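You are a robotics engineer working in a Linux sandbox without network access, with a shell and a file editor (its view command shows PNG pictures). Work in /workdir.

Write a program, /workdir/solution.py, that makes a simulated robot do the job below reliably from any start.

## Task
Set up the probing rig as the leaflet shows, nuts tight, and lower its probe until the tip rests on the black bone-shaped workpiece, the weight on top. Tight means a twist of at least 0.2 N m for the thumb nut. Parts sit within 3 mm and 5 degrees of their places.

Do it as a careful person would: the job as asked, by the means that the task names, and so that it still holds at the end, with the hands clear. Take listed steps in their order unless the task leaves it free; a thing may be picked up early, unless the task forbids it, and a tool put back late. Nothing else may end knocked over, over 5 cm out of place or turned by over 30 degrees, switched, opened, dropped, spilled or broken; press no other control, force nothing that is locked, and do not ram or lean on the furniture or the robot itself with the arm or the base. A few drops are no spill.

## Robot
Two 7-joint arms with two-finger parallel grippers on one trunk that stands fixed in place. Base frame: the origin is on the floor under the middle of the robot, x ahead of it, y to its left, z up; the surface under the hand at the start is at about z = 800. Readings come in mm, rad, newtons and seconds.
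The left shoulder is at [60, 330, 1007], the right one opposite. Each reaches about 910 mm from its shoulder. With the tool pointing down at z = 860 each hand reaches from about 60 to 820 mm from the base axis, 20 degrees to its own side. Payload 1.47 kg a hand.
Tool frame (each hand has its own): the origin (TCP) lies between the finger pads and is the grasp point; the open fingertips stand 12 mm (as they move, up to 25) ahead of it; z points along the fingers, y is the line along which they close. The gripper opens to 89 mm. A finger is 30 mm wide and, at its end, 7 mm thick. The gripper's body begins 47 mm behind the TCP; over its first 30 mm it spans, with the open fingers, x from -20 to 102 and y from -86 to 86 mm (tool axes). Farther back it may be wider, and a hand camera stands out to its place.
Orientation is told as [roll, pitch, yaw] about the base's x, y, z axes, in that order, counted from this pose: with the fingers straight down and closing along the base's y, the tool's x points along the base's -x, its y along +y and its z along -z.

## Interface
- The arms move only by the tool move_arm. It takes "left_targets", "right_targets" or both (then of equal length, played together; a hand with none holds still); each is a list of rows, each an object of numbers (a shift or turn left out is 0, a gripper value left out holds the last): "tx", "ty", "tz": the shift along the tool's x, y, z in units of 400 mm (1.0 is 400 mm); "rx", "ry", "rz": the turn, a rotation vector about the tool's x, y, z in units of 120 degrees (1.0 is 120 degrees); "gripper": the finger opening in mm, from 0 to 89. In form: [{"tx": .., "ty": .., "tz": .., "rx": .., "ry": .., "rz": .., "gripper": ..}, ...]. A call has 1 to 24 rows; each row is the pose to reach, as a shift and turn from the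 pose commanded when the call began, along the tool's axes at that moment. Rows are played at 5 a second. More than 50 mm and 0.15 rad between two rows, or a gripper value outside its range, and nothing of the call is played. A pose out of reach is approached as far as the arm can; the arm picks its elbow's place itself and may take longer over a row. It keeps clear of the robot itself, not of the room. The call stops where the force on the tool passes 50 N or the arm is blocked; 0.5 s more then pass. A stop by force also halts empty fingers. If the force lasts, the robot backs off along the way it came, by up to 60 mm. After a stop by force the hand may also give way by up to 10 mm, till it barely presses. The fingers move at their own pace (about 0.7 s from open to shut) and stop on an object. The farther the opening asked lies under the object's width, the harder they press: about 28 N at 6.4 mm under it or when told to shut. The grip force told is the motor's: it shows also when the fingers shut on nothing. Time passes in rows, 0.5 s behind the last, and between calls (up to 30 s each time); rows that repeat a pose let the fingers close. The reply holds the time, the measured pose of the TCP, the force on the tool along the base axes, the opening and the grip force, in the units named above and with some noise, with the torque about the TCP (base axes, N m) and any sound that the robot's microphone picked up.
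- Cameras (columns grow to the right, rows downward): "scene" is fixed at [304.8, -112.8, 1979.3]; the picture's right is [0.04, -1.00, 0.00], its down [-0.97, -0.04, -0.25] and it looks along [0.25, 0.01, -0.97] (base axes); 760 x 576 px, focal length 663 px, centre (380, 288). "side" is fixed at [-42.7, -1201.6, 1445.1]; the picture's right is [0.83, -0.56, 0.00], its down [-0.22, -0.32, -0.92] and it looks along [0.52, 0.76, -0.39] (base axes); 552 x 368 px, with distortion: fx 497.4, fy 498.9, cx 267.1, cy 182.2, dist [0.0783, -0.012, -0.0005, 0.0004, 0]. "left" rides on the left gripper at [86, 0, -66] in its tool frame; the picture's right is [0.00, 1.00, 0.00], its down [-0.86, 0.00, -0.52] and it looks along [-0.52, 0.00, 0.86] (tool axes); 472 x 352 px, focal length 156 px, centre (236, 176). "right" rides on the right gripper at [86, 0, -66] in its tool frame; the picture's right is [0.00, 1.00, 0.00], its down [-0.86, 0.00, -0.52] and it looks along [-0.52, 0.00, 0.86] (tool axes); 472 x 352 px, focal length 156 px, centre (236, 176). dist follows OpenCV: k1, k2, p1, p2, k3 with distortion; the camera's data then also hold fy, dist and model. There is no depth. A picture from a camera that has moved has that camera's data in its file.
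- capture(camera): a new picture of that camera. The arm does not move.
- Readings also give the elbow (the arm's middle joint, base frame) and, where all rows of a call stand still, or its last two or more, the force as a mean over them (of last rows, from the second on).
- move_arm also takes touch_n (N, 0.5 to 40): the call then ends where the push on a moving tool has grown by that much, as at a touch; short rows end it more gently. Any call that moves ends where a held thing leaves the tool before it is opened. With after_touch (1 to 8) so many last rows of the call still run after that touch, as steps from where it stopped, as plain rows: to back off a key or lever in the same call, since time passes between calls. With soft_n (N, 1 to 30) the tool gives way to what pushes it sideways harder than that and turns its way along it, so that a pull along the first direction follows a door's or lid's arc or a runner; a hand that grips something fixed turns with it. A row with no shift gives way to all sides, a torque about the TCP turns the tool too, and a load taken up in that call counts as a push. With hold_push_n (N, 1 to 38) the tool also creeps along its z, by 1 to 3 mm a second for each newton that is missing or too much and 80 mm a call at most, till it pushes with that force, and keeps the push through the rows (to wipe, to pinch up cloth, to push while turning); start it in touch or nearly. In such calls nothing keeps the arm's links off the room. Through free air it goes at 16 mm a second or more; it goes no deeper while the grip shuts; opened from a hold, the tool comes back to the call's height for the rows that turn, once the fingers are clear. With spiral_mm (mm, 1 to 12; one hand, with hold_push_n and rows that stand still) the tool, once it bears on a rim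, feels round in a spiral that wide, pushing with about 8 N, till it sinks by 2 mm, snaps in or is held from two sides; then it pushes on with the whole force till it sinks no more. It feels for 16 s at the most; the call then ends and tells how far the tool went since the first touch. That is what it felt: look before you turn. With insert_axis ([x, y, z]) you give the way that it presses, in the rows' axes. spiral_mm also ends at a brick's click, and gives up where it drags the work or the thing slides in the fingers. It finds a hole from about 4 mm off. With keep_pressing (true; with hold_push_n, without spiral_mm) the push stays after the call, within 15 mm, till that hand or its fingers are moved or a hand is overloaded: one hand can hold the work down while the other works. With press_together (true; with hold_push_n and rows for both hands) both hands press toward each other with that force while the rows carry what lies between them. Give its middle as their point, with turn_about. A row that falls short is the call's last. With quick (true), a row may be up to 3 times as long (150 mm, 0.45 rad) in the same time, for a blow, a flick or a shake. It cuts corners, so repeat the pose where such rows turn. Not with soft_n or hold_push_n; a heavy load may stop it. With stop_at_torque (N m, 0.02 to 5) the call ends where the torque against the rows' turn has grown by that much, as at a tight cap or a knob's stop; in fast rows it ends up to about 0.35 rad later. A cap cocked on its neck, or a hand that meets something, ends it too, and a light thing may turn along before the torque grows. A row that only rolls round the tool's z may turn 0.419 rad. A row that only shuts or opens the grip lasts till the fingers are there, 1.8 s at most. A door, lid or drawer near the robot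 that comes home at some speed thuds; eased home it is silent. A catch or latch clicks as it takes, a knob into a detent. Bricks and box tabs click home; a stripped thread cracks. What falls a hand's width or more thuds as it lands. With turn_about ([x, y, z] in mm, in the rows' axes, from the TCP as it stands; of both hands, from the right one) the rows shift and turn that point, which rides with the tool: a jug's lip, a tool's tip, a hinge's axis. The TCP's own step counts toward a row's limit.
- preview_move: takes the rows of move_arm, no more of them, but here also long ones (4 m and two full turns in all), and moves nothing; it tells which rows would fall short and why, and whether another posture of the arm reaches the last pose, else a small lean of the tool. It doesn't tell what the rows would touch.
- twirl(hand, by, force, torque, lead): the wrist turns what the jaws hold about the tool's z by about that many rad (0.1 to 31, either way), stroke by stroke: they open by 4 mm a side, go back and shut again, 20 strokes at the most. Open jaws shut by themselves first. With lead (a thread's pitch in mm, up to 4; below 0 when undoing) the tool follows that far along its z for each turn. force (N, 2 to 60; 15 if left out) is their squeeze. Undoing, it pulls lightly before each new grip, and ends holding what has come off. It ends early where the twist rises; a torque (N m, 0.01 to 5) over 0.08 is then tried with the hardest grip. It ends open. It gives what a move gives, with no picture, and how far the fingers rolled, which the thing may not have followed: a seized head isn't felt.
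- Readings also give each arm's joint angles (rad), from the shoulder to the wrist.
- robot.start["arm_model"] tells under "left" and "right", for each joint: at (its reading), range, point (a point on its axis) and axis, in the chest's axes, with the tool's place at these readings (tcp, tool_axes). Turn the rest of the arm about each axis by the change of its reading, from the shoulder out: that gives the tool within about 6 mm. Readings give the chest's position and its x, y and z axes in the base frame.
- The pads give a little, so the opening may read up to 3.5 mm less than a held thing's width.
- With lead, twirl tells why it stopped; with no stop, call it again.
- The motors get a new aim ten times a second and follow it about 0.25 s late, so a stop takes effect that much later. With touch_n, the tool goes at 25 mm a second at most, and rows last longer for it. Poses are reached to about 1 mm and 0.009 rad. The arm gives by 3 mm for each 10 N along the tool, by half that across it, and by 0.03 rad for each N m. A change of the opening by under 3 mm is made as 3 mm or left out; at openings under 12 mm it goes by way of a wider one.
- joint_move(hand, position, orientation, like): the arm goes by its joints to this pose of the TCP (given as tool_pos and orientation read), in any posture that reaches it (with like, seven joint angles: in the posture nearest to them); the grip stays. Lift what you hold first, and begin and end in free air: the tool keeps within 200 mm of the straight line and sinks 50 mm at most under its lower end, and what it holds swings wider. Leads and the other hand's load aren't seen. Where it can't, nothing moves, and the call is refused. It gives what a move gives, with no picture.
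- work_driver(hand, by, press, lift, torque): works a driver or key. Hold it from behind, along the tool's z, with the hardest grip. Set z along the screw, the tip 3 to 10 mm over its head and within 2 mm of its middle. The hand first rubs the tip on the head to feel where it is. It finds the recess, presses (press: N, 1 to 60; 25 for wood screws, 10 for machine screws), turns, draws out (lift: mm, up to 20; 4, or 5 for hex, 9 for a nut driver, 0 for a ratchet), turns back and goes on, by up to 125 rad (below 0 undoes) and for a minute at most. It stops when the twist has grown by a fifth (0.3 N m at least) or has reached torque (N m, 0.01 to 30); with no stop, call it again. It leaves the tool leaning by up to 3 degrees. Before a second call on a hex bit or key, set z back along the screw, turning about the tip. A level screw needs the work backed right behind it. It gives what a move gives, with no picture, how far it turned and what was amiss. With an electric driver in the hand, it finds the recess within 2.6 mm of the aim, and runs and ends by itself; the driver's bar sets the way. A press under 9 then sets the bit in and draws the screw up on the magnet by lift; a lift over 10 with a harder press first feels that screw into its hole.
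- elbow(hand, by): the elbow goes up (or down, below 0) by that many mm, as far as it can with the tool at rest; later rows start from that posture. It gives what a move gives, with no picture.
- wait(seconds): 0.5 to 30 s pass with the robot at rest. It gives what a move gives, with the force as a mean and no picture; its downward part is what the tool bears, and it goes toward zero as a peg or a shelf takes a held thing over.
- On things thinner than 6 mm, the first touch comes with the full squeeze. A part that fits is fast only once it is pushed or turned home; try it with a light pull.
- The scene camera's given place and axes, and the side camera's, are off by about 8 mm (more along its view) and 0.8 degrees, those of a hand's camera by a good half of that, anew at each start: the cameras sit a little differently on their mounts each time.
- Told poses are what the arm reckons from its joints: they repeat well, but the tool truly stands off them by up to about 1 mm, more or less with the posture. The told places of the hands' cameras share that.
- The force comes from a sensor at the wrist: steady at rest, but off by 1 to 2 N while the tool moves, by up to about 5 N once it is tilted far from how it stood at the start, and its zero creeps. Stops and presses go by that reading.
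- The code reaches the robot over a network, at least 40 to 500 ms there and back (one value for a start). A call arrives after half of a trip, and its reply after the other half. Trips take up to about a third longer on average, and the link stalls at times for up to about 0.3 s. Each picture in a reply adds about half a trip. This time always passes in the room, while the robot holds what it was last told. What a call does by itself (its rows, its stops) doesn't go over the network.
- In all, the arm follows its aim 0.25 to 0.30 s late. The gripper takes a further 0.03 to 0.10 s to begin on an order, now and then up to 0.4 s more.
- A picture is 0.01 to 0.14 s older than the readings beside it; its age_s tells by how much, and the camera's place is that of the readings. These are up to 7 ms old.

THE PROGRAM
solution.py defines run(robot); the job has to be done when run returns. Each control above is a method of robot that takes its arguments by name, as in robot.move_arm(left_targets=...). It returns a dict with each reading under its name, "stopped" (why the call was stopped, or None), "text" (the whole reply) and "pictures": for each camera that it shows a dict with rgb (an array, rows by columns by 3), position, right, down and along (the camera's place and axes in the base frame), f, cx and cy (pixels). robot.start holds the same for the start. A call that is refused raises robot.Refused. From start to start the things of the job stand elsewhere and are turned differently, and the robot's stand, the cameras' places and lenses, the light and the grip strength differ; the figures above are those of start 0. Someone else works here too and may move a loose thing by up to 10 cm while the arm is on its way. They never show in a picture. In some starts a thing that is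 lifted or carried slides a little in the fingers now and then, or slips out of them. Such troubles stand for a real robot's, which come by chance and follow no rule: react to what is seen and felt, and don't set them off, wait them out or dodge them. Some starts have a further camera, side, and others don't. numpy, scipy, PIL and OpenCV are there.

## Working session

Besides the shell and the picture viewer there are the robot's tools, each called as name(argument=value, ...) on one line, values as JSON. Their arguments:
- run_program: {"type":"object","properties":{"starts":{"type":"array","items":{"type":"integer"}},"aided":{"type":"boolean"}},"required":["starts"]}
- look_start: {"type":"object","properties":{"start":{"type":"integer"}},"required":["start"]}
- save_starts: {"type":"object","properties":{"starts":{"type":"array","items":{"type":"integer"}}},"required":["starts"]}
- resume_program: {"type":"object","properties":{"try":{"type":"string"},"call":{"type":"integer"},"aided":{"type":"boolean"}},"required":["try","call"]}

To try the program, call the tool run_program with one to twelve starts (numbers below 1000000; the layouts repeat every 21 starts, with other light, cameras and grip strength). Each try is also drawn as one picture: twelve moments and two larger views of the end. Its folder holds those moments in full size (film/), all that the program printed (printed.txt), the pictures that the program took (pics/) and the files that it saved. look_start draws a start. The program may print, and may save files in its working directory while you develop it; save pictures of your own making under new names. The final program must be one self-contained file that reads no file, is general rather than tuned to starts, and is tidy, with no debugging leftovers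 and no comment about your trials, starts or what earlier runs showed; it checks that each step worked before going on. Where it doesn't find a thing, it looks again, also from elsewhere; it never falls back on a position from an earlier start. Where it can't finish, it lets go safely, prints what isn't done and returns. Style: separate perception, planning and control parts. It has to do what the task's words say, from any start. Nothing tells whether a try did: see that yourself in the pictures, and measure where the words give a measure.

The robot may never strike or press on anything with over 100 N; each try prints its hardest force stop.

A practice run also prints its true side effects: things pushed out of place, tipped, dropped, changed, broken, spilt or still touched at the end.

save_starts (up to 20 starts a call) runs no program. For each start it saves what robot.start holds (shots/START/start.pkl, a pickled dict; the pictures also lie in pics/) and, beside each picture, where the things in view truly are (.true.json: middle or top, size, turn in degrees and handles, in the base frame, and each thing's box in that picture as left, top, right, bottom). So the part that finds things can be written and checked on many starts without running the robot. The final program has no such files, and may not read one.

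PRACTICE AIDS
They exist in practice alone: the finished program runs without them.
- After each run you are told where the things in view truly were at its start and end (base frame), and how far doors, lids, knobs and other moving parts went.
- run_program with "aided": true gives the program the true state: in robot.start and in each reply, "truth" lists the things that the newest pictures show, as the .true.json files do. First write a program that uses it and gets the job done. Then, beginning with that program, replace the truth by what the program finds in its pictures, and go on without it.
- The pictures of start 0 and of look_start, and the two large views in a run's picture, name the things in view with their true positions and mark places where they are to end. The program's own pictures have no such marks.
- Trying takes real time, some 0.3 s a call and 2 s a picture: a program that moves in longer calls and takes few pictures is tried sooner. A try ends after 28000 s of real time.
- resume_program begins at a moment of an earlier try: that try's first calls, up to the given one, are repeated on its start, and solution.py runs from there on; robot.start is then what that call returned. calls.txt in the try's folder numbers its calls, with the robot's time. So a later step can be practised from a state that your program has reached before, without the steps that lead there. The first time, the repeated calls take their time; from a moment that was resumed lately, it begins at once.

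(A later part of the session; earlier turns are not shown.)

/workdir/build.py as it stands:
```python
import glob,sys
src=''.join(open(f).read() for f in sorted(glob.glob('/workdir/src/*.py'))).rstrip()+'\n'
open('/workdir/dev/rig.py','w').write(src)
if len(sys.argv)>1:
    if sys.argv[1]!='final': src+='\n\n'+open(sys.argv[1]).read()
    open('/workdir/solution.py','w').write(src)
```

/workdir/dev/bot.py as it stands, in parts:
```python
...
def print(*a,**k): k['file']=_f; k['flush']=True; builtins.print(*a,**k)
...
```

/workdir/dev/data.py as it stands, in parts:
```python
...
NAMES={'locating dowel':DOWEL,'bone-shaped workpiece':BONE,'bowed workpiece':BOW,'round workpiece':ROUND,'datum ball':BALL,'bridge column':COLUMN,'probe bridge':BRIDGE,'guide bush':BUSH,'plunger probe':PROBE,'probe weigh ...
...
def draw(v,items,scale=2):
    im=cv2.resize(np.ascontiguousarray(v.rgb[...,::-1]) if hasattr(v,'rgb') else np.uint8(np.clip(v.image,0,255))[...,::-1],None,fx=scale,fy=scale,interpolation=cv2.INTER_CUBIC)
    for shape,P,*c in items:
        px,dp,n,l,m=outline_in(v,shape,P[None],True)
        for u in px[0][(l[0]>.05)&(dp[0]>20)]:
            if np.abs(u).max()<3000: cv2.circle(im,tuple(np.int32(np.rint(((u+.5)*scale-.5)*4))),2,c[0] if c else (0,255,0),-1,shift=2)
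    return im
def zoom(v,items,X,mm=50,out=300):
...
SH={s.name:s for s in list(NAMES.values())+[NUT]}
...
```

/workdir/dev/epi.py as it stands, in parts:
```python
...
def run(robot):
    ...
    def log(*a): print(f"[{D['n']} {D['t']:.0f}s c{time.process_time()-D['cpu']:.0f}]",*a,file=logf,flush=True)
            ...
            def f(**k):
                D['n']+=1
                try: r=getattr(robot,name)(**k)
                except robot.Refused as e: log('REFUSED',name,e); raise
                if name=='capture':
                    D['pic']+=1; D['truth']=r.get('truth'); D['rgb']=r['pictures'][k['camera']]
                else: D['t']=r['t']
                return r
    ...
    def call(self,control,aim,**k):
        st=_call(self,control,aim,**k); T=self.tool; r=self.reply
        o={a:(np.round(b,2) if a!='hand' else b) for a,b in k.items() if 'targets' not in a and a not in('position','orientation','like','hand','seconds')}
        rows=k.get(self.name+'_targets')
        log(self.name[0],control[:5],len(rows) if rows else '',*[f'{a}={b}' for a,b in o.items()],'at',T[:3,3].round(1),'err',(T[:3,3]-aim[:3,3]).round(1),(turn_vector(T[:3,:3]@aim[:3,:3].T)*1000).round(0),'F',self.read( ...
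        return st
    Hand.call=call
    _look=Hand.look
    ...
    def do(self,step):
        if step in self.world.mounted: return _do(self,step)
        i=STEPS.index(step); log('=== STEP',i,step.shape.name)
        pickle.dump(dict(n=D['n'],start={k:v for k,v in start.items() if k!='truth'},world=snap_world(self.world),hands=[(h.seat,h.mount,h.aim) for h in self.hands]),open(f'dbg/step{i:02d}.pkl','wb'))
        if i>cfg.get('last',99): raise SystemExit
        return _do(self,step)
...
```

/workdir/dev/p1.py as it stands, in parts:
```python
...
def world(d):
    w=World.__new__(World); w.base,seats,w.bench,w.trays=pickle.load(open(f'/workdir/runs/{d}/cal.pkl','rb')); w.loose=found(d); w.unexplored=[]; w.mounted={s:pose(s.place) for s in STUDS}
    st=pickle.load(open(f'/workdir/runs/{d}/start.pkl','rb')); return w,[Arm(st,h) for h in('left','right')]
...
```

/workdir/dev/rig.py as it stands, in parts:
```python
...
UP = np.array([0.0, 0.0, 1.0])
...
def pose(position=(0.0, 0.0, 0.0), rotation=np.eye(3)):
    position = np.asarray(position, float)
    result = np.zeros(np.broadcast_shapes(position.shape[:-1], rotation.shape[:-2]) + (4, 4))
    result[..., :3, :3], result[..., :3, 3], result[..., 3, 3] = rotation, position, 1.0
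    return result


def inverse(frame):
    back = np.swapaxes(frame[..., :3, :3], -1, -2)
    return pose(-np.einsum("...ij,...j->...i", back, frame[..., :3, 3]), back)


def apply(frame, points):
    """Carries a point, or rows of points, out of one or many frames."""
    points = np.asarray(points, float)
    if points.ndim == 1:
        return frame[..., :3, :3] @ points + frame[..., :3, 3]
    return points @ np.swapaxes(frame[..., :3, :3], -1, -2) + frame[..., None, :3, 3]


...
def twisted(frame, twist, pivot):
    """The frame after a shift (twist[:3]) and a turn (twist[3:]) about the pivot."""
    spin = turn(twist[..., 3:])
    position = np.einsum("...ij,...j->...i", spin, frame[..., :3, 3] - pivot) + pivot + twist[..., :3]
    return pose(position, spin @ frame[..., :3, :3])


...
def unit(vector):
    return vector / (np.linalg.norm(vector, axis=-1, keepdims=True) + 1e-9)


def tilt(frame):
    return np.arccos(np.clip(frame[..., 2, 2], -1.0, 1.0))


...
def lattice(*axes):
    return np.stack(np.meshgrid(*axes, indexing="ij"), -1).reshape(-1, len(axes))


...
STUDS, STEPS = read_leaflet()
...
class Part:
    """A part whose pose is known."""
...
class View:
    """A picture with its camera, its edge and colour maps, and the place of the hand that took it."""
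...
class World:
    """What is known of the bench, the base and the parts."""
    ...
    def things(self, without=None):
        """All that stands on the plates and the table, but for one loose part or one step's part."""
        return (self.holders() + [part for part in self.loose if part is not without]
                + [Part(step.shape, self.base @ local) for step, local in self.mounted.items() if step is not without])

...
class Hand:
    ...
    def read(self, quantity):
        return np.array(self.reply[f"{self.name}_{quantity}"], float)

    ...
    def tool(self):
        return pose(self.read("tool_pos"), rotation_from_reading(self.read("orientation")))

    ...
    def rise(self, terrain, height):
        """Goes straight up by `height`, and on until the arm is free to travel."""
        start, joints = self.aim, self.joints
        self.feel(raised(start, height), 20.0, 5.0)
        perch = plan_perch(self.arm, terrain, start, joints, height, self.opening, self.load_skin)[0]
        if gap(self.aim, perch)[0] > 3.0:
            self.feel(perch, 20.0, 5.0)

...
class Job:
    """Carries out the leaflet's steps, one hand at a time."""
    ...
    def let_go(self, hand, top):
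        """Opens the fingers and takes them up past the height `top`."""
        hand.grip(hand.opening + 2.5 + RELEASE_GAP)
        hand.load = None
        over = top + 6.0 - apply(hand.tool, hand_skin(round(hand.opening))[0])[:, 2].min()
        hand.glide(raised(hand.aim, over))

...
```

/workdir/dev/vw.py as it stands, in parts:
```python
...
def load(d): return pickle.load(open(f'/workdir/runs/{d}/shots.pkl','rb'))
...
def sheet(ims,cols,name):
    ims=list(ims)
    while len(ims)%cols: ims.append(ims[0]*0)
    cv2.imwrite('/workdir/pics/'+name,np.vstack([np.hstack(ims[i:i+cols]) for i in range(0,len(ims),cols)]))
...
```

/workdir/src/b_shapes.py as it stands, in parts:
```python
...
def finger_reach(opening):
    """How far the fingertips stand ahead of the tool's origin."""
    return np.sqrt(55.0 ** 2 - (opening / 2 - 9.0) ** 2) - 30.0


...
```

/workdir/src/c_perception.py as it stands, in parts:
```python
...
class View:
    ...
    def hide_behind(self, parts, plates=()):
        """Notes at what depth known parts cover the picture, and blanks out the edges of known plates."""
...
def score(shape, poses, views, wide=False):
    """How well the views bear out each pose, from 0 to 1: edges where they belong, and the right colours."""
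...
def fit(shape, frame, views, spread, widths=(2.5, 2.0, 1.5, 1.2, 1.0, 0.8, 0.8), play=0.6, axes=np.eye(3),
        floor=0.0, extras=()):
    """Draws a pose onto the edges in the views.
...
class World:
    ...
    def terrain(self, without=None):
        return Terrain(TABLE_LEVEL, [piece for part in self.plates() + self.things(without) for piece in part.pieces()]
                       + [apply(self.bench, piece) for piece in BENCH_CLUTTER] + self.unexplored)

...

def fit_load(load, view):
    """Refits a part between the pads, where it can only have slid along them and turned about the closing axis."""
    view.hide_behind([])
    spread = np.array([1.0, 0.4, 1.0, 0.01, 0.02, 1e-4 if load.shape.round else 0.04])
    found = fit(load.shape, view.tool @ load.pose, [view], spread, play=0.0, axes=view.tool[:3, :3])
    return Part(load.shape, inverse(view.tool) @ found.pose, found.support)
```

```bash
cd /workdir; sed -n '/FOUND/,$p' runs/009_start0/log.txt | cut -c1-230 | head -75; echo ...; tail -22 runs/009_start0/log.txt | cut -c1-600
```

```text
[102 181s c44] FOUND bone [770. 359. 819.] 0.74; bowe [728. 186. 819.] 0.73; roun [658. 192. 819.] 0.74; datu [587. 119. 828.] 0.64; dowe [569. 433. 821.] 0.70; dowe [740. 285. 827.] 0.67; dowe [633. 291. 827.] 0.64; dowe [641. 41
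[102 181s c44] === STEP 0 dowel
[102 181s c45] PLAN dowel [569. 433. 821.] tilt 0 sup 0.70 L cost 0.5 grasp 0.30 lean 0>0 direct
[103 214s c45] r joint  at [ 299.6 -479.9 1080.2] err [-0.4  0.1  0.2] [-2.  2. -4.] F [ 0.  -0.1  0. ] w88.8  
[104 215s c45] l move_ 2 at [ 300.1  479.9 1079.9] err [ 0.1 -0.1 -0.1] [-0. -2. -4.] F [-0.5 -0.2  0. ] w23.6  
[105 217s c45] l joint  at [568.4 432.5 908.1] err [-0.2 -0.4  0.2] [ 2.  6. -1.] F [-0.3 -0.1 -0.3] w23.6  
[106 219s c45] l wait  at [568.5 432.4 907.9] err [-0.1 -0.5 -0. ] [ 1.  2. -2.] F [-0.2  0.  -0.1] w23.6  
[107 219s c45]   fit follow_part dowel sup 0.62 seen 80 moved [-0.4 -0.4  0. ] [-0.  0. -0.] TRUTH [0.1 0.5 0. ] tilt 0.0/0
[108 222s c45] l move_ 8 touch_n=8.0 at [568.3 432.8 873.2] err [0.2 0.3 0.3] [ 1.  2. -2.] F [-0.3  0.1 -0.1] w23.6  
[109 223s c45] l wait  at [568.3 432.9 873.3] err [0.2 0.4 0.4] [ 1.  2. -2.] F [-0.3  0.2  0.1] w23.6  
[110 223s c45]   fit follow_part dowel sup 0.68 seen 183 moved [-0.1  0.2  0. ] [-0.  0.  0.] TRUTH [0.  0.7 0. ] tilt 0.0/0
[111 224s c45] l move_ 1 touch_n=8.0 at [568.3 432.9 873.3] err [0.3 0.2 0.4] [ 1.  2. -2.] F [-0.2 -0.1 -0.2] w23.6  
[112 228s c45] l move_ 13 touch_n=4.0 at [568.  432.8 847.5] err [-0.   0.1 -0.1] [ 1.  2. -2.] F [-0.6  0.   0.1] w23.6  
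[113 229s c45] l move_ 2 at [567.9 432.8 847.6] err [-0.1  0.1 -0. ] [ 3.  3. -2.] F [-0.4  0.1  0.2] w12.0  
[114 231s c45] l move_ 4 touch_n=20.0 at [568.1 432.7 868.2] err [0.1 0.  0.6] [ 2.  1. -2.] F [-0.4 -0.1 -0.8] w12.0  
[115 232s c45] l joint  at [568.7 432.5 918.7] err [0.1 0.2 0. ] [-1.  1.  0.] F [-0.4 -0.2 -0.6] w12.0  
[116 236s c45] l joint  at [ 591.3 -101.3  950.7] err [-0.1 -0.   0.1] [-3. -2.  1.] F [-0.3  0.2 -0.6] w12.0  
[117 237s c45] l joint  at [ 591.9 -101.8  901.7] err [ 0.5 -0.5  1.1] [-2. -4.  3.] F [-0.8  0.2 -0.9] w12.0  
[118 238s c45] l wait  at [ 591.4 -101.1  900.6] err [-0.   0.2 -0. ] [-2. -1.  3.] F [-0.4  0.  -0.4] w12.0  
[119 238s c45]   fit fit_load dowel sup 0.36 seen 48 moved [-0.1 -0.2  0.1] [ 0. -0.  0.] TRUTH [0.3 0.7 0.2] tilt 0.1/0
[119 238s c45]   fit follow_base base p sup 0.91 seen 1397 moved [ 0.6  0.6 -0. ] [-0. -0.  2.] TRUTH [0.5 0.7] yaw 178.05/178.0
[120 241s c45] l move_ 6 touch_n=8.0 at [ 592.5 -100.   871.7] err [0.3 0.5 0.3] [-2. -1.  2.] F [-0.5  0.1 -0.4] w12.0  
[121 242s c45] l wait  at [ 592.4 -100.   871.7] err [0.2 0.5 0.3] [-2. -1.  2.] F [-0.4 -0.1 -0.5] w12.0  
[122 242s c45]   fit fit_load dowel sup 0.38 seen 49 moved [-0.2 -0.   0.1] [-3.  6. -0.] TRUTH [0.2 0.8 0.4] tilt 0.4/0
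[122 242s c45]   fit follow_base base p sup 0.92 seen 2883 moved [ 0.1  0.  -0. ] [ 0. -0. -0.] TRUTH [0.6 0.7] yaw 178.05/178.0
[123 244s c45] l move_ 1 touch_n=8.0 at [ 592.3 -100.   868.1] err [-0.   0.5 -0.2] [-4.  5.  2.] F [-0.5  0.  -0.4] w12.0  
[124 247s c45] l move_ 9 touch_n=4.0 at [ 592.4 -100.6  853.8] err [ 0.1 -0.1  2.5] [-4.  5.  2.] F [-0.4  0.   0.1] w12.0 STOP stopped in row 9 (left hand): the force on the tool changed by as much as was asked; the commanded pos
[125 248s c45] l move_ 2 at [ 592.5 -100.6  853.7] err [ 0.1  0.  -0.1] [0. 0. 0.] F [-0.2  0.   0.1] w23.6  
[126 250s c45] l move_ 6 touch_n=8.0 at [ 592.2 -100.5  879.8] err [-0.2  0.1  0.7] [-1. -3. -0.] F [-0.5  0.2 -0.1] w23.6  
[127 252s c45] l wait  at [ 592.2 -100.4  879.3] err [-0.2  0.2  0.2] [0. 0. 0.] F [-0.4  0.  -0.2] w23.6  
[129 255s c45] l move_ 7 touch_n=20.0 at [ 592.1 -100.9  914.1] err [-0.3 -0.3  0. ] [-2. -1. -0.] F [-0.5  0.1 -0.1] w23.6  
[130 256s c45] l wait  at [ 592.  -100.7  913.9] err [-0.4 -0.1 -0.2] [0. 0. 0.] F [-0.5 -0.3 -0.1] w23.6  
[131 256s c45]   fit follow_base base p sup 0.92 seen 2765 moved [-0. -0. -0.] [ 0. -0.  0.] TRUTH [0.5 0.7] yaw 178.06/178.0
[131 256s c45]   fit fit_mounted dowel sup 0.42 seen 96 moved [ 0.1 -0.3  0.1] [-0. -2. -0.] TRUTH [0.3 0.  0.1] tilt 0.1/0
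[131 256s c45] === STEP 1 dowel
[131 256s c46] PLAN dowel [740. 285. 827.] tilt 0 sup 0.67 L cost 0.4 grasp 0.30 lean 0>0 direct
[132 258s c46] l move_ 2 at [ 592.  -100.7  914. ] err [-0.4 -0.1 -0.1] [0. 0. 0.] F [-0.5 -0.1 -0.1] w23.6  
[133 259s c46] l joint  at [ 592.5 -100.   964.3] err [ 0.3 -0.1  0.8] [-2. -2.  0.] F [-0.5 -0.2  0. ] w23.6  
[134 263s c46] l joint  at [740.2 286.2 913.5] err [ 0.3  0.8 -0.4] [-4.  4.  2.] F [ 0.  -0.2  0. ] w23.6  
[135 264s c46] l wait  at [740.1 285.8 913.6] err [ 0.2  0.4 -0.3] [-2.  4. -1.] F [-0.3 -0.1  0. ] w23.6  
[136 264s c46]   fit follow_part dowel sup 0.39 seen 80 moved [0.1 0.6 0. ] [0. 0. 0.] TRUTH [0. 1. 0.] tilt 0.0/0
[137 267s c46] l move_ 8 touch_n=8.0 at [740.4 285.8 878.9] err [ 0.4 -0.2 -0. ] [-2.  4. -1.] F [-0.2 -0.2 -0.3] w23.6  
[138 268s c46] l wait  at [740.4 285.8 879.3] err [ 0.4 -0.2  0.4] [-2.  4. -1.] F [0. 0. 0.] w23.6  
[139 268s c46]   fit follow_part dowel sup 0.47 seen 183 moved [ 0.1 -0.1  0. ] [ 0. -0. -0.] TRUTH [0.1 0.9 0. ] tilt 0.0/0
[140 270s c46] l move_ 1 touch_n=8.0 at [740.4 285.8 879.2] err [ 0.3 -0.1  0.3] [-2.  4. -1.] F [-0.1 -0.1 -0.2] w23.6  
[141 273s c46] l move_ 13 touch_n=4.0 at [739.8 285.6 853.8] err [-0.3 -0.3  0.2] [-2.  4. -1.] F [-0.3  0.   0. ] w23.6  
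[142 275s c46] l move_ 2 at [739.8 285.7 853.9] err [-0.3 -0.2  0.3] [-2.  4. -1.] F [-0.2  0.   0. ] w12.0  
[143 276s c46] l move_ 4 touch_n=20.0 at [739.9 285.7 873.5] err [-0.2 -0.2 -0.1] [-2.  4. -1.] F [-0.2 -0.1 -0.4] w12.0  
[144 278s c46] l joint  at [740.3 285.5 924.4] err [ 0.4 -0.   0.3] [-1.  1.  1.] F [-0.4 -0.2 -0.3] w12.0  
[145 280s c46] l joint  at [512.  -97.1 900.8] err [-0.2  0.8  0.2] [-2. -1. -1.] F [-0.6  0.3 -0.2] w12.0  
[146 281s c46] l wait  at [512.4 -97.9 900.5] err [ 0.2  0.  -0.1] [-2. -1. -1.] F [-0.5  0.1 -0.3] w12.0  
[147 281s c46]   fit fit_load dowel sup 0.43 seen 47 moved [0.4 0.  0.3] [ 0. -4.  0.] TRUTH [1.  0.9 1. ] tilt 0.3/0
[147 281s c46]   fit follow_base base p sup 0.91 seen 1514 moved [ 0.2 -0.   0. ] [-0.  0. -0.] TRUTH [0.7 0.7] yaw 178.04/178.0
[148 284s c46] l move_ 6 touch_n=8.0 at [511.9 -97.9 871.3] err [ 0.  -0.1 -0.2] [-1. -6. -1.] F [0.1 0.1 0. ] w12.0  
[149 285s c46] l wait  at [511.9 -97.9 871.4] err [ 0.  -0.1 -0.1] [-1.  2. -1.] F [ 0.  -0.2 -0.3] w12.0  
[150 285s c46]   fit fit_load dowel sup 0.42 seen 49 moved [-0.1 -0.2  0.1] [-1.  1.  0.] TRUTH [ 1.3  0.7 -0.1] tilt 0.2/0
[150 285s c46]   fit follow_base base p sup 0.91 seen 3025 moved [ 0.  -0.1  0. ] [-0. -0. -0.] TRUTH [0.7 0.6] yaw 178.04/178.0
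[151 286s c46] l move_ 1 touch_n=8.0 at [511.9 -98.  868.1] err [-0.1 -0.4 -0.4] [-2.  3. -0.] F [-0.3 -0.1 -0.4] w12.0  
[152 289s c46] l move_ 9 touch_n=4.0 at [512.4 -97.9 853.8] err [ 0.4 -0.3  2.3] [-2.  3. -0.] F [-0.7  0.5  3.2] w12.0  
[153 290s c46] l move_ 2 at [512.  -97.7 851. ] err [ 0.  -0.1 -0.5] [-2.  3. -0.] F [ 0.  -0.1  0.3] w23.6  
[154 293s c46] l move_ 6 touch_n=8.0 at [511.9 -97.8 879.4] err [-0.1 -0.2 -0.1] [-2.  3. -0.] F [-0.1 -0.2 -0.2] w23.6  
[155 294s c46] l wait  at [511.9 -97.7 879. ] err [-0.1 -0.1 -0.5] [-2.  3. -0.] F [-0.3 -0.2 -0.1] w23.6  
[157 297s c46] l move_ 7 touch_n=20.0 at [512.  -97.9 914.5] err [ 0.  -0.3 -0. ] [-2.  3. -0.] F [ 0.1 -0.2 -0.1] w23.6  
[158 298s c46] l wait  at [512.2 -97.8 914.3] err [ 0.2 -0.2 -0.2] [-2.  3. -0.] F [ 0.  -0.4  0.1] w23.6  
[159 298s c46]   fit follow_base base p sup 0.91 seen 2987 moved [-0.1  0.1 -0. ] [-0. -0. -0.] TRUTH [0.7 0.7] yaw 178.03/178.0
[159 298s c46]   fit fit_mounted dowel sup 0.51 seen 88 moved [ 0.1 -0.1 -0.1] [-1.  3. -0.] TRUTH [ 0.4  1.  -0.1] tilt 0.2/0
[159 298s c46] === STEP 2 dowel
[159 298s c47] PLAN dowel [633. 291. 827.] tilt 0 sup 0.64 L cost 0.2 grasp 0.22 lean 0>0 direct
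[160 300s c47] l move_ 2 at [512.2 -97.8 914.4] err [ 0.2 -0.2 -0.1] [-2.  3. -0.] F [-0.2  0.   0. ] w23.6  
[161 301s c47] l joint  at [512.7 -98.3 965.1] err [ 0.5 -0.3  0.5] [-2. -1. -0.] F [-0.1 -0.1  0.3] w23.6  
[162 303s c47] l joint  at [633.4 291.7 914.4] err [-0.   0.6  0.5] [ 0.  3. -5.] F [0.  0.2 0.9] w23.6  
[163 305s c47] l wait  at [633.3 291.2 914.1] err [-0.1  0.1  0.2] [-0.  4.  4.] F [-0.3  0.   0.3] w23.6  
[164 305s c47]   fit follow_part dowel sup 0.40 seen 80 moved [-0.3 -0.2 -0. ] [0. 0. 0.] TRUTH [ 0.1  0.9 -0. ] tilt 0.0/0
[165 308s c47] l move_ 8 touch_n=8.0 at [633.  290.9 878.7] err [-0.1 -0.  -0.2] [-0.  4.  4.] F [-0.5 -0.3  0.2] w23.6  
[166 309s c47] l wait  at [633.2 290.9 879.2] err [ 0.1 -0.   0.3] [-0.  4.  4.] F [-0.3 -0.3  0.1] w23.6  
...
[229 412s c49] l move_ 5 touch_n=20.0 at [647.1 146.5 895.3] err [0.6 0.4 0.7] [-0.  0.  2.] F [-0.3 -0.2 -0.7] w11.6  
[230 413s c49] l joint  at [646.9 146.8 944.3] err [ 0.3  0.3 -0.6] [ 2.  1. -2.] F [-0.1 -0.1 -0.2] w11.6  
[231 414s c49] l joint  at [522.9 -12.4 897.6] err [ 0.2  0.5 -0. ] [-0. -0.  5.] F [-0.6 -0.2 -0.7] w11.6  
[232 416s c49] l wait  at [522.8 -12.9 897.8] err [0.1 0.  0.2] [-0. -0.  5.] F [-0.4 -0.4 -0.6] w11.6  
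[233 416s c49]   fit fit_load dowel sup 0.19 seen 42 moved [0.1 0.3 0.6] [-2. -8. -0.] TRUTH [0.6 0.6 8. ] tilt 0.5/0
[233 416s c49]   fit follow_base base p sup 0.92 seen 1492 moved [ 0.3 -0.  -0. ] [0. 0. 0.] TRUTH [0.4 1. ] yaw 178.05/178.0
[234 418s c49] l move_ 6 touch_n=8.0 at [523.1 -13.5 868.3] err [-0.3  0.   0.5] [-1. -0.  5.] F [-0.1 -0.3 -0.1] w11.6  
[235 419s c49] l wait  at [523.1 -13.3 868.4] err [-0.3  0.2  0.6] [-1. -0.  5.] F [-0.3 -0.1 -0.3] w11.6  
[236 419s c49]   fit fit_load dowel sup 0.24 seen 40 moved [-0.6  0.3  0.7] [-4. -7.  0.] TRUTH [0.1 1.5 9.4] tilt 0.5/1
[236 419s c49]   fit follow_base base p sup 0.91 seen 3144 moved [-0.  -0.1 -0. ] [ 0. -0. -0.] TRUTH [0.4 0.9] yaw 178.05/178.0
[237 421s c49] l move_ 1 touch_n=8.0 at [524.2 -14.1 864.3] err [ 0.1 -0.1  0.3] [3. 3. 5.] F [-0.7 -0.3  0. ] w11.6  
[238 423s c49] l move_ 9 touch_n=4.0 at [524.3 -14.4 858.1] err [ 0.2 -0.4 11.1] [3. 3. 5.] F [-0.3 -0.3  0.3] w11.6 STOP stopped in row 6 (left hand): the force on the tool changed by as much as was asked; the commanded pose now lies on the row's line, as far along as the tool got 
[239 440s c49] l move_ 2 hold_push_n=10.0 spiral_mm=4.0 insert_axis=[ 0.02 -0.    1.  ] at [521.9 -13.9 856.5] err [-2.4  0.5 -1.6] [ -4. -28.   3.] F [9.  0.5 6. ] w12.0  
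      t: 440.4 | left_tool_pos: [521.9, -13.9, 856.5] | left_orientation: [-0.009, 0.007, 2.621] | left_contact_force: [9.0, 0.5, 6.0] | left_mean force: [-0.86, 0.18, 7.25] | left_wrist_torque: [0.15, -0.38, 0.01] | left_width: 12.0 | left_grasp_force: 28.0 | left_joint angles: [0.62, 0.463, 0.028, 1.751, -0.026, 0.922, 0.14] | left_elbow: [204.0, 225.9, 1246.0] | right_tool_pos: [299.7, -480.1, 1080.2] | right_orientation: [0.002, 0.0, 3.14] | right_contact_force: [-0.1, 0.2, -0.2] | right_mean force: [-0.26, 0.12, -0.03] | right_wrist_torque: [-0.04, -0.02, 0.0] | right_width: 88.8 | right_
[240 442s c49] l move_ 5 touch_n=4.0 at [522.  -13.7 856.5] err [0.1 0.2 9.5] [-0.  1. -0.] F [-0.1 -0.4  0.4] w12.0 STOP stopped in row 3 (left hand): the force on the tool changed by as much as was asked; the commanded pose now lies on the row's line, as far along as the tool got 
[241 450s c49] l move_ 2 hold_push_n=10.0 spiral_mm=4.0 insert_axis=[ 0.02 -0.    1.  ] at [524.  -15.3 855.6] err [ 2.  -1.6 -0.9] [16.  2.  9.] F [-1.1  0.9  1.5] w12.0 STOP stopped in row 2 (left hand): it sank and bears again, or is held from two sides; the commanded pose is now the measured one 
      t: 449.7 | left_tool_pos: [524.0, -15.3, 855.6] | left_orientation: [-0.021, -0.004, 2.63] | left_contact_force: [-1.1, 0.9, 1.5] | left_mean force: [-0.26, 1.03, 7.3] | left_wrist_torque: [0.09, -0.04, 0.0] | left_width: 12.0 | left_grasp_force: 27.8 | left_joint angles: [0.623, 0.48, 0.026, 1.723, -0.04, 0.946, 0.159] | left_elbow: [207.1, 223.1, 1242.9] | right_tool_pos: [299.5, -480.2, 1080.3] | right_orientation: [0.002, 0.0, 3.14] | right_contact_force: [-0.3, 0.4, 0.2] | right_mean force: [-0.28, 0.11, 0.0] | right_wrist_torque: [-0.07, -0.05, -0.01] | right_width: 88.8 | right_gr
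[242 451s c49] l move_ 5 touch_n=4.0 at [524.  -15.2 855.7] err [0.  0.1 8.7] [-1. -2. -0.] F [-0.2  0.3  0.1] w12.0 STOP stopped in row 3 (left hand): the force on the tool changed by as much as was asked; the commanded pose now lies on the row's line, as far along as the tool got 
[243 469s c49] l move_ 2 hold_push_n=10.0 spiral_mm=4.0 insert_axis=[ 0.02 -0.    1.  ] at [522.4 -13.6 854.2] err [-1.6  1.6 -1.5] [-10.  -3.  -3.] F [-3.9  0.3 12.3] w12.0  
      t: 468.6 | left_tool_pos: [522.4, -13.6, 854.2] | left_orientation: [-0.014, 0.005, 2.627] | left_contact_force: [-3.9, 0.3, 12.3] | left_mean force: [-0.69, 0.18, 7.19] | left_wrist_torque: [0.16, 0.1, 0.01] | left_width: 12.0 | left_grasp_force: 28.0 | left_joint angles: [0.611, 0.469, 0.038, 1.745, -0.04, 0.923, 0.155] | left_elbow: [206.2, 225.0, 1244.0] | right_tool_pos: [299.2, -480.2, 1080.4] | right_orientation: [0.002, 0.002, 3.14] | right_contact_force: [-0.3, 0.1, 0.1] | right_mean force: [-0.31, 0.27, 0.1] | right_wrist_torque: [-0.02, -0.05, -0.01] | right_width: 88.8 | righ
[243 469s c49] SETBACK the dowel did not go home
[243 469s c49] END
```

```bash
cd /workdir
sed -n '/STEP 4/,/^\[233/p' runs/009_start0/log.txt | cut -c1-200 | tail -14; cat > dev/dv.py <<'EOF'
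from rig import *
import rig,pickle,glob,sys,time,os
from data import draw,zoom,NAMES,SH
from vw import sheet
np.set_printoptions(precision=2,suppress=True,linewidth=200)
ALL=list(STUDS)+STEPS
def mkworld(s):
    w=World.__new__(World); w.base,w.bench,w.trays,w.unexplored=s['base'],s['bench'],s['trays'],s['unexplored']; vars(w).update(s['extra'])
    w.loose=[Part(SH[n],P,u) for n,P,u in s['loose']]; w.mounted={ALL[i]:P for i,P in s['mounted'].items()}; return w
def rd(run): return sorted(glob.glob(f'/workdir/runs/{run}*'))[0]
def lv(run,n):
    d=pickle.load(open(f'{rd(run)}/dbg/v{n:04d}.pkl','rb')); v=View(d['picture'],d['told'],d['seat'],d['tool'],d['opening']); v.rgb=d['picture']['rgb']; v.truth=d['truth']; v.n=n
    v.load=d['load'] and Part(SH[d['load'][0]],d['load'][1]); v.world=mkworld(d['world']); return v
def ns(run): return [int(f[-8:-4]) for f in sorted(glob.glob(f'{rd(run)}/dbg/v*.pkl'))]
def items(v): return [(p.shape,p.pose) for p in v.world.things()]+([(v.load.shape,v.tool@v.load.pose,(0,0,255))] if v.load else [])
if __name__=='__main__':
    run=sys.argv[1]; mode=sys.argv[2]; ims=[]
    for n in map(int,sys.argv[3:]):
        v=lv(run,n)
        if mode[0]=='h': ims.append(zoom(v,items(v) if mode=='h' else [],apply(v.tool,[0,0,25.]),55,400))
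        else: ims.append(draw(v,items(v) if mode=='f' else [],1.5))
    sheet(ims,min(len(ims),3 if mode[0]=='h' else 2),'a.png')
EOF
cd dev; python3 dv.py 009 h0 119 122 150 223 233 236
```

```text
[220 396s c49] l wait  at [646.1 145.3 914.2] err [ 0.1 -0.7  0.3] [-0.  0.  2.] F [-0.4 -0.1 -0.3] w23.6  
[221 396s c49]   fit follow_part dowel sup 0.49 seen 80 moved [0.3 0.2 0. ] [ 0. -0.  0.] TRUTH [0.3 1.2 0. ] tilt 0.0/0
[222 400s c49] l move_ 8 touch_n=8.0 at [646.  146.1 878.7] err [-0.3 -0.1 -0.2] [-0. -0.  2.] F [-0.3  0.  -0.1] w23.6  
[223 401s c49] l wait  at [646.  146.  878.7] err [-0.3 -0.2 -0.2] [-0. -0.  2.] F [-0.6 -0.2 -0.4] w23.6  
[224 401s c49]   fit follow_part dowel sup 0.57 seen 183 moved [ 0.1 -0.1  0. ] [-0. -0.  0.] TRUTH [0.5 1.1 0. ] tilt 0.0/0
[225 403s c49] l move_ 1 touch_n=8.0 at [646.  146.  878.7] err [-0.5 -0.1 -0.2] [-0.  0.  2.] F [-0.5 -0.1 -0.1] w23.6  
[226 407s c49] l move_ 15 touch_n=4.0 at [646.8 145.9 850.4] err [ 0.3 -0.2 -0.2] [-0.  0.  2.] F [-0.2 -0.2  0. ] w23.6  
[227 408s c49] l move_ 2 at [646.9 145.9 850.7] err [ 0.4 -0.2  0.1] [-0.  0.  2.] F [-0.2 -0.4  0. ] w12.0  
[228 410s c49] l move_ 4 touch_n=20.0 at [646.6 146.2 871. ] err [0.1 0.1 0.4] [-0.  0.  2.] F [-0.6 -0.2 -0.3] w12.0  
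[229 412s c49] l move_ 5 touch_n=20.0 at [647.1 146.5 895.3] err [0.6 0.4 0.7] [-0.  0.  2.] F [-0.3 -0.2 -0.7] w11.6  
[230 413s c49] l joint  at [646.9 146.8 944.3] err [ 0.3  0.3 -0.6] [ 2.  1. -2.] F [-0.1 -0.1 -0.2] w11.6  
[231 414s c49] l joint  at [522.9 -12.4 897.6] err [ 0.2  0.5 -0. ] [-0. -0.  5.] F [-0.6 -0.2 -0.7] w11.6  
[232 416s c49] l wait  at [522.8 -12.9 897.8] err [0.1 0.  0.2] [-0. -0.  5.] F [-0.4 -0.4 -0.6] w11.6  
[233 416s c49]   fit fit_load dowel sup 0.19 seen 42 moved [0.1 0.3 0.6] [-2. -8. -0.] TRUTH [0.6 0.6 8. ] tilt 0.5/0Traceback (most recent call last):
  File "/workdir/dev/dv.py", line 19, in <module>
    v=lv(run,n)
  File "/workdir/dev/dv.py", line 12, in lv
    d=pickle.load(open(f'{rd(run)}/dbg/v{n:04d}.pkl','rb')); v=View(d['picture'],d['told'],d['seat'],d['tool'],d['opening']); v.rgb=d['picture']['rgb']; v.truth=d['truth']; v.n=n
                  ~~~~^^^^^^^^^^^^^^^^^^^^^^^^^^^^^^^^^^^^
FileNotFoundError: [Errno 2] No such file or directory: '/workdir/runs/009_start0/dbg/v0223.pkl'
```

View /workdir/pics/a.png

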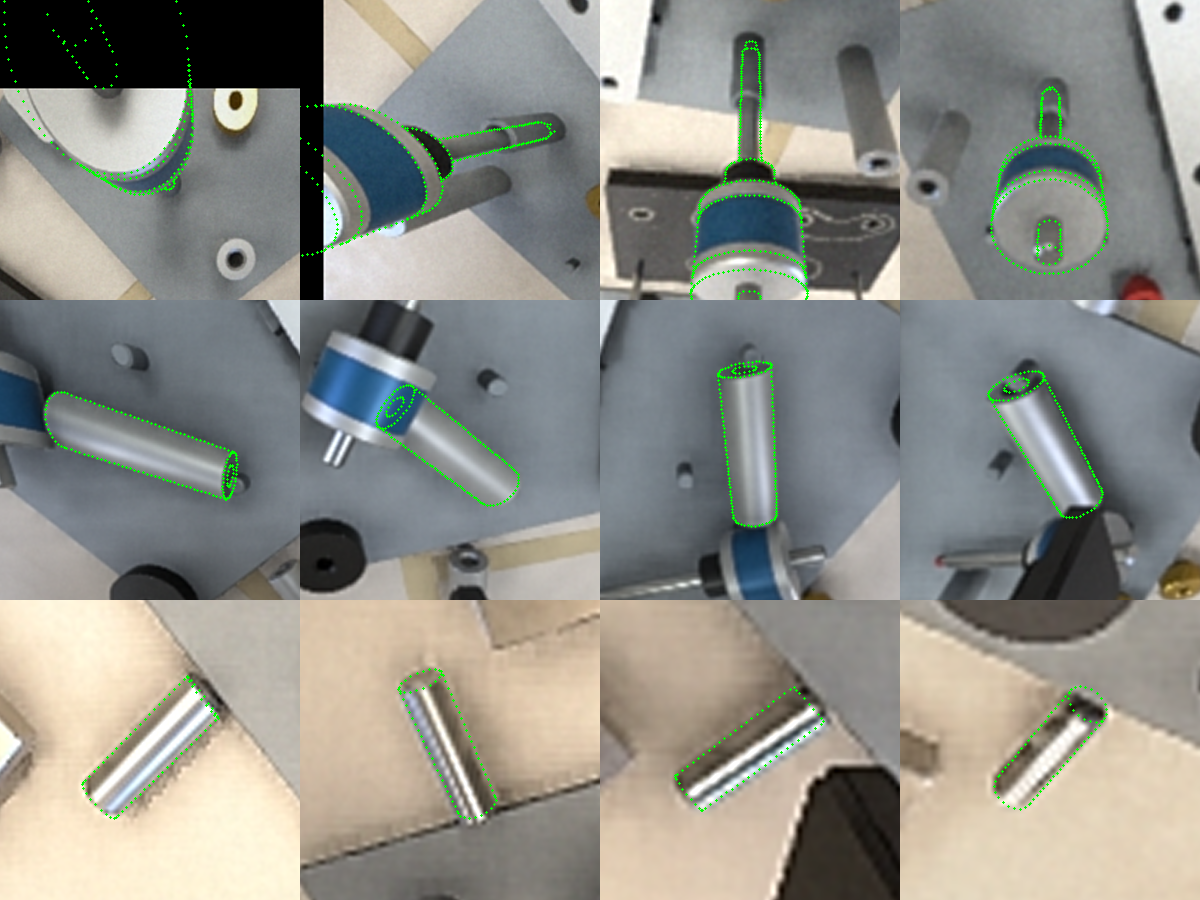

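```bash
cd /workdir/dev; python3 dv.py 009 h0 119 122 150 224 233 236
```

```text
(no output)
```

View /workdir/pics/a.png

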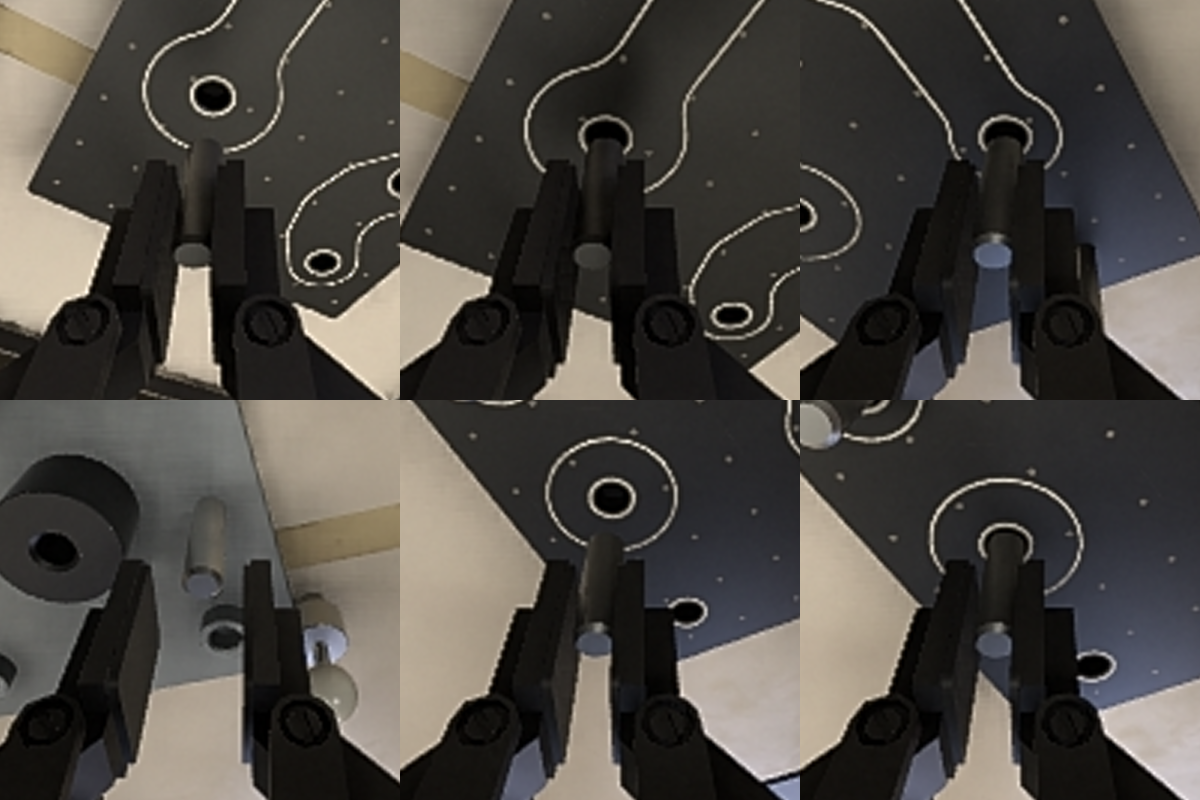

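```bash
cd /workdir && python3 - <<'EOF'
p='src/c_perception.py'; s=open(p).read()
a=s.index('def fit_load(')
s=s[:a]+'''def fit_load(load, view):
    """Refits a part between the pads, where it can only have slid along them and turned about the closing axis."""
    view.hide_behind([])
    shape, across = load.shape, view.tool[:3, 1]
    down = unit(-UP + across[2] * across)
    axes = np.stack([np.cross(across, down), across, down], 1)
    moves = lattice(np.arange(-3.0, 3.1, 1.5), [0.0], np.arange(-6.0, 18.1, 0.75), [0.0], np.arange(-0.2, 0.21, 0.04), [0.0])
    pads = apply(view.tool, [0.0, 0.0, finger_reach(view.opening) - 8.0])
    poses = twisted(view.tool @ load.pose, moves @ np.kron(np.eye(2), axes).T, pads)
    merit = score(shape, poses, [view]) * np.exp(-np.abs(moves) @ [0.05, 0, 0.008, 0, 1.5, 0] - 0.05 * moves.any(1))
    spread = np.array([0.4, 0.4, 1.5, 0.01, 0.01, 1e-4 if shape.round else 0.04])
    found = fit(shape, poses[merit.argmax()], [view], spread, widths=(1.5, 1.2, 1.0, 0.8, 0.8), play=0.0, axes=axes)
    return Part(shape, inverse(view.tool) @ found.pose, found.support)


'''
open(p,'w').write(s)
p='dev/epi.py'; s=open(p).read()
s=s.replace("r['text'].split('\\nt:')[0][:700].replace('\\n',' | '))","' | '.join(l for l in r['text'].split('\\n') if not l.startswith(('t:','left_','right_','chest')))[:900]+f\" torque {self.read('wrist_torque')}\")")
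s=s.replace("('STOP '+str(st)) if st else ''","('STOP '+str(st).split('hand):')[-1].split(';')[0].replace('the force on the tool changed by as much as was asked','touch')) if st else ''")
s=s.replace("        return _do(self,step)\n    Job.do=do","""        if not cfg.get('skip'): return _do(self,step)
        try: return _do(self,step)
        except Setback:
            for h in self.hands:
                if h.load: self.let_go(h,h.tool[2,3]+20); h.rise(self.world.terrain(),30.); self.world.mounted[step]=pose(step.place)
    Job.do=do""")
open(p,'w').write(s)
EOF
echo '{"skip":1}' > cfg.json; python3 build.py dev/epi.py; cd dev; python3 - <<'EOF'
from dv import *
for n in ns('009'):
    v=lv('009',n)
    if v.load:
        l=fit_load(v.load,v); c=apply(v.tool@l.pose,[0,0,21]); T=min([t for t in v.truth if 'dowel' in t['name']],key=lambda t:np.linalg.norm(c-t['centre']))
        print(n,(c-T['centre']).round(1),round(l.support,2),(l.pose[:3,3]-v.load.pose[:3,3]).round(1),np.degrees(tilt(v.tool@l.pose)).round(1))
EOF
```

```text
119 [0.2 0.6 0. ] 0.32 [ 1.1 -0.1  0. ] 2.2
122 [ 0.3  0.8 -9.2] 0.35 [0.1 0.  9.5] 0.1
147 [0.9 1.  0.8] 0.43 [ 0.1 -0.3 -0.1] 0.2
150 [ 1.2  0.8 -9.7] 0.35 [-0.1  0.2  9.6] 0.2
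176 [1.  1.3 0.5] 0.43 [ 0.1 -0.4  0.2] 0.2
179 [ 1.   1.2 -9. ] 0.33 [ 0.1  0.  10.1] 0.2
205 [ 2.4 -0.3  2.1] 0.41 [ 1.5 -0.3 -1.3] 0.1
208 [ 0.9  0.9 -9.2] 0.38 [-0.   0.1  9.9] 0.1
233 [0.7 0.4 0.3] 0.44 [ 0.1 -0.3  7.1] 0.1
236 [ 0.9  1.  -0.3] 0.42 [1.2 0.1 8.9] 2.3
```

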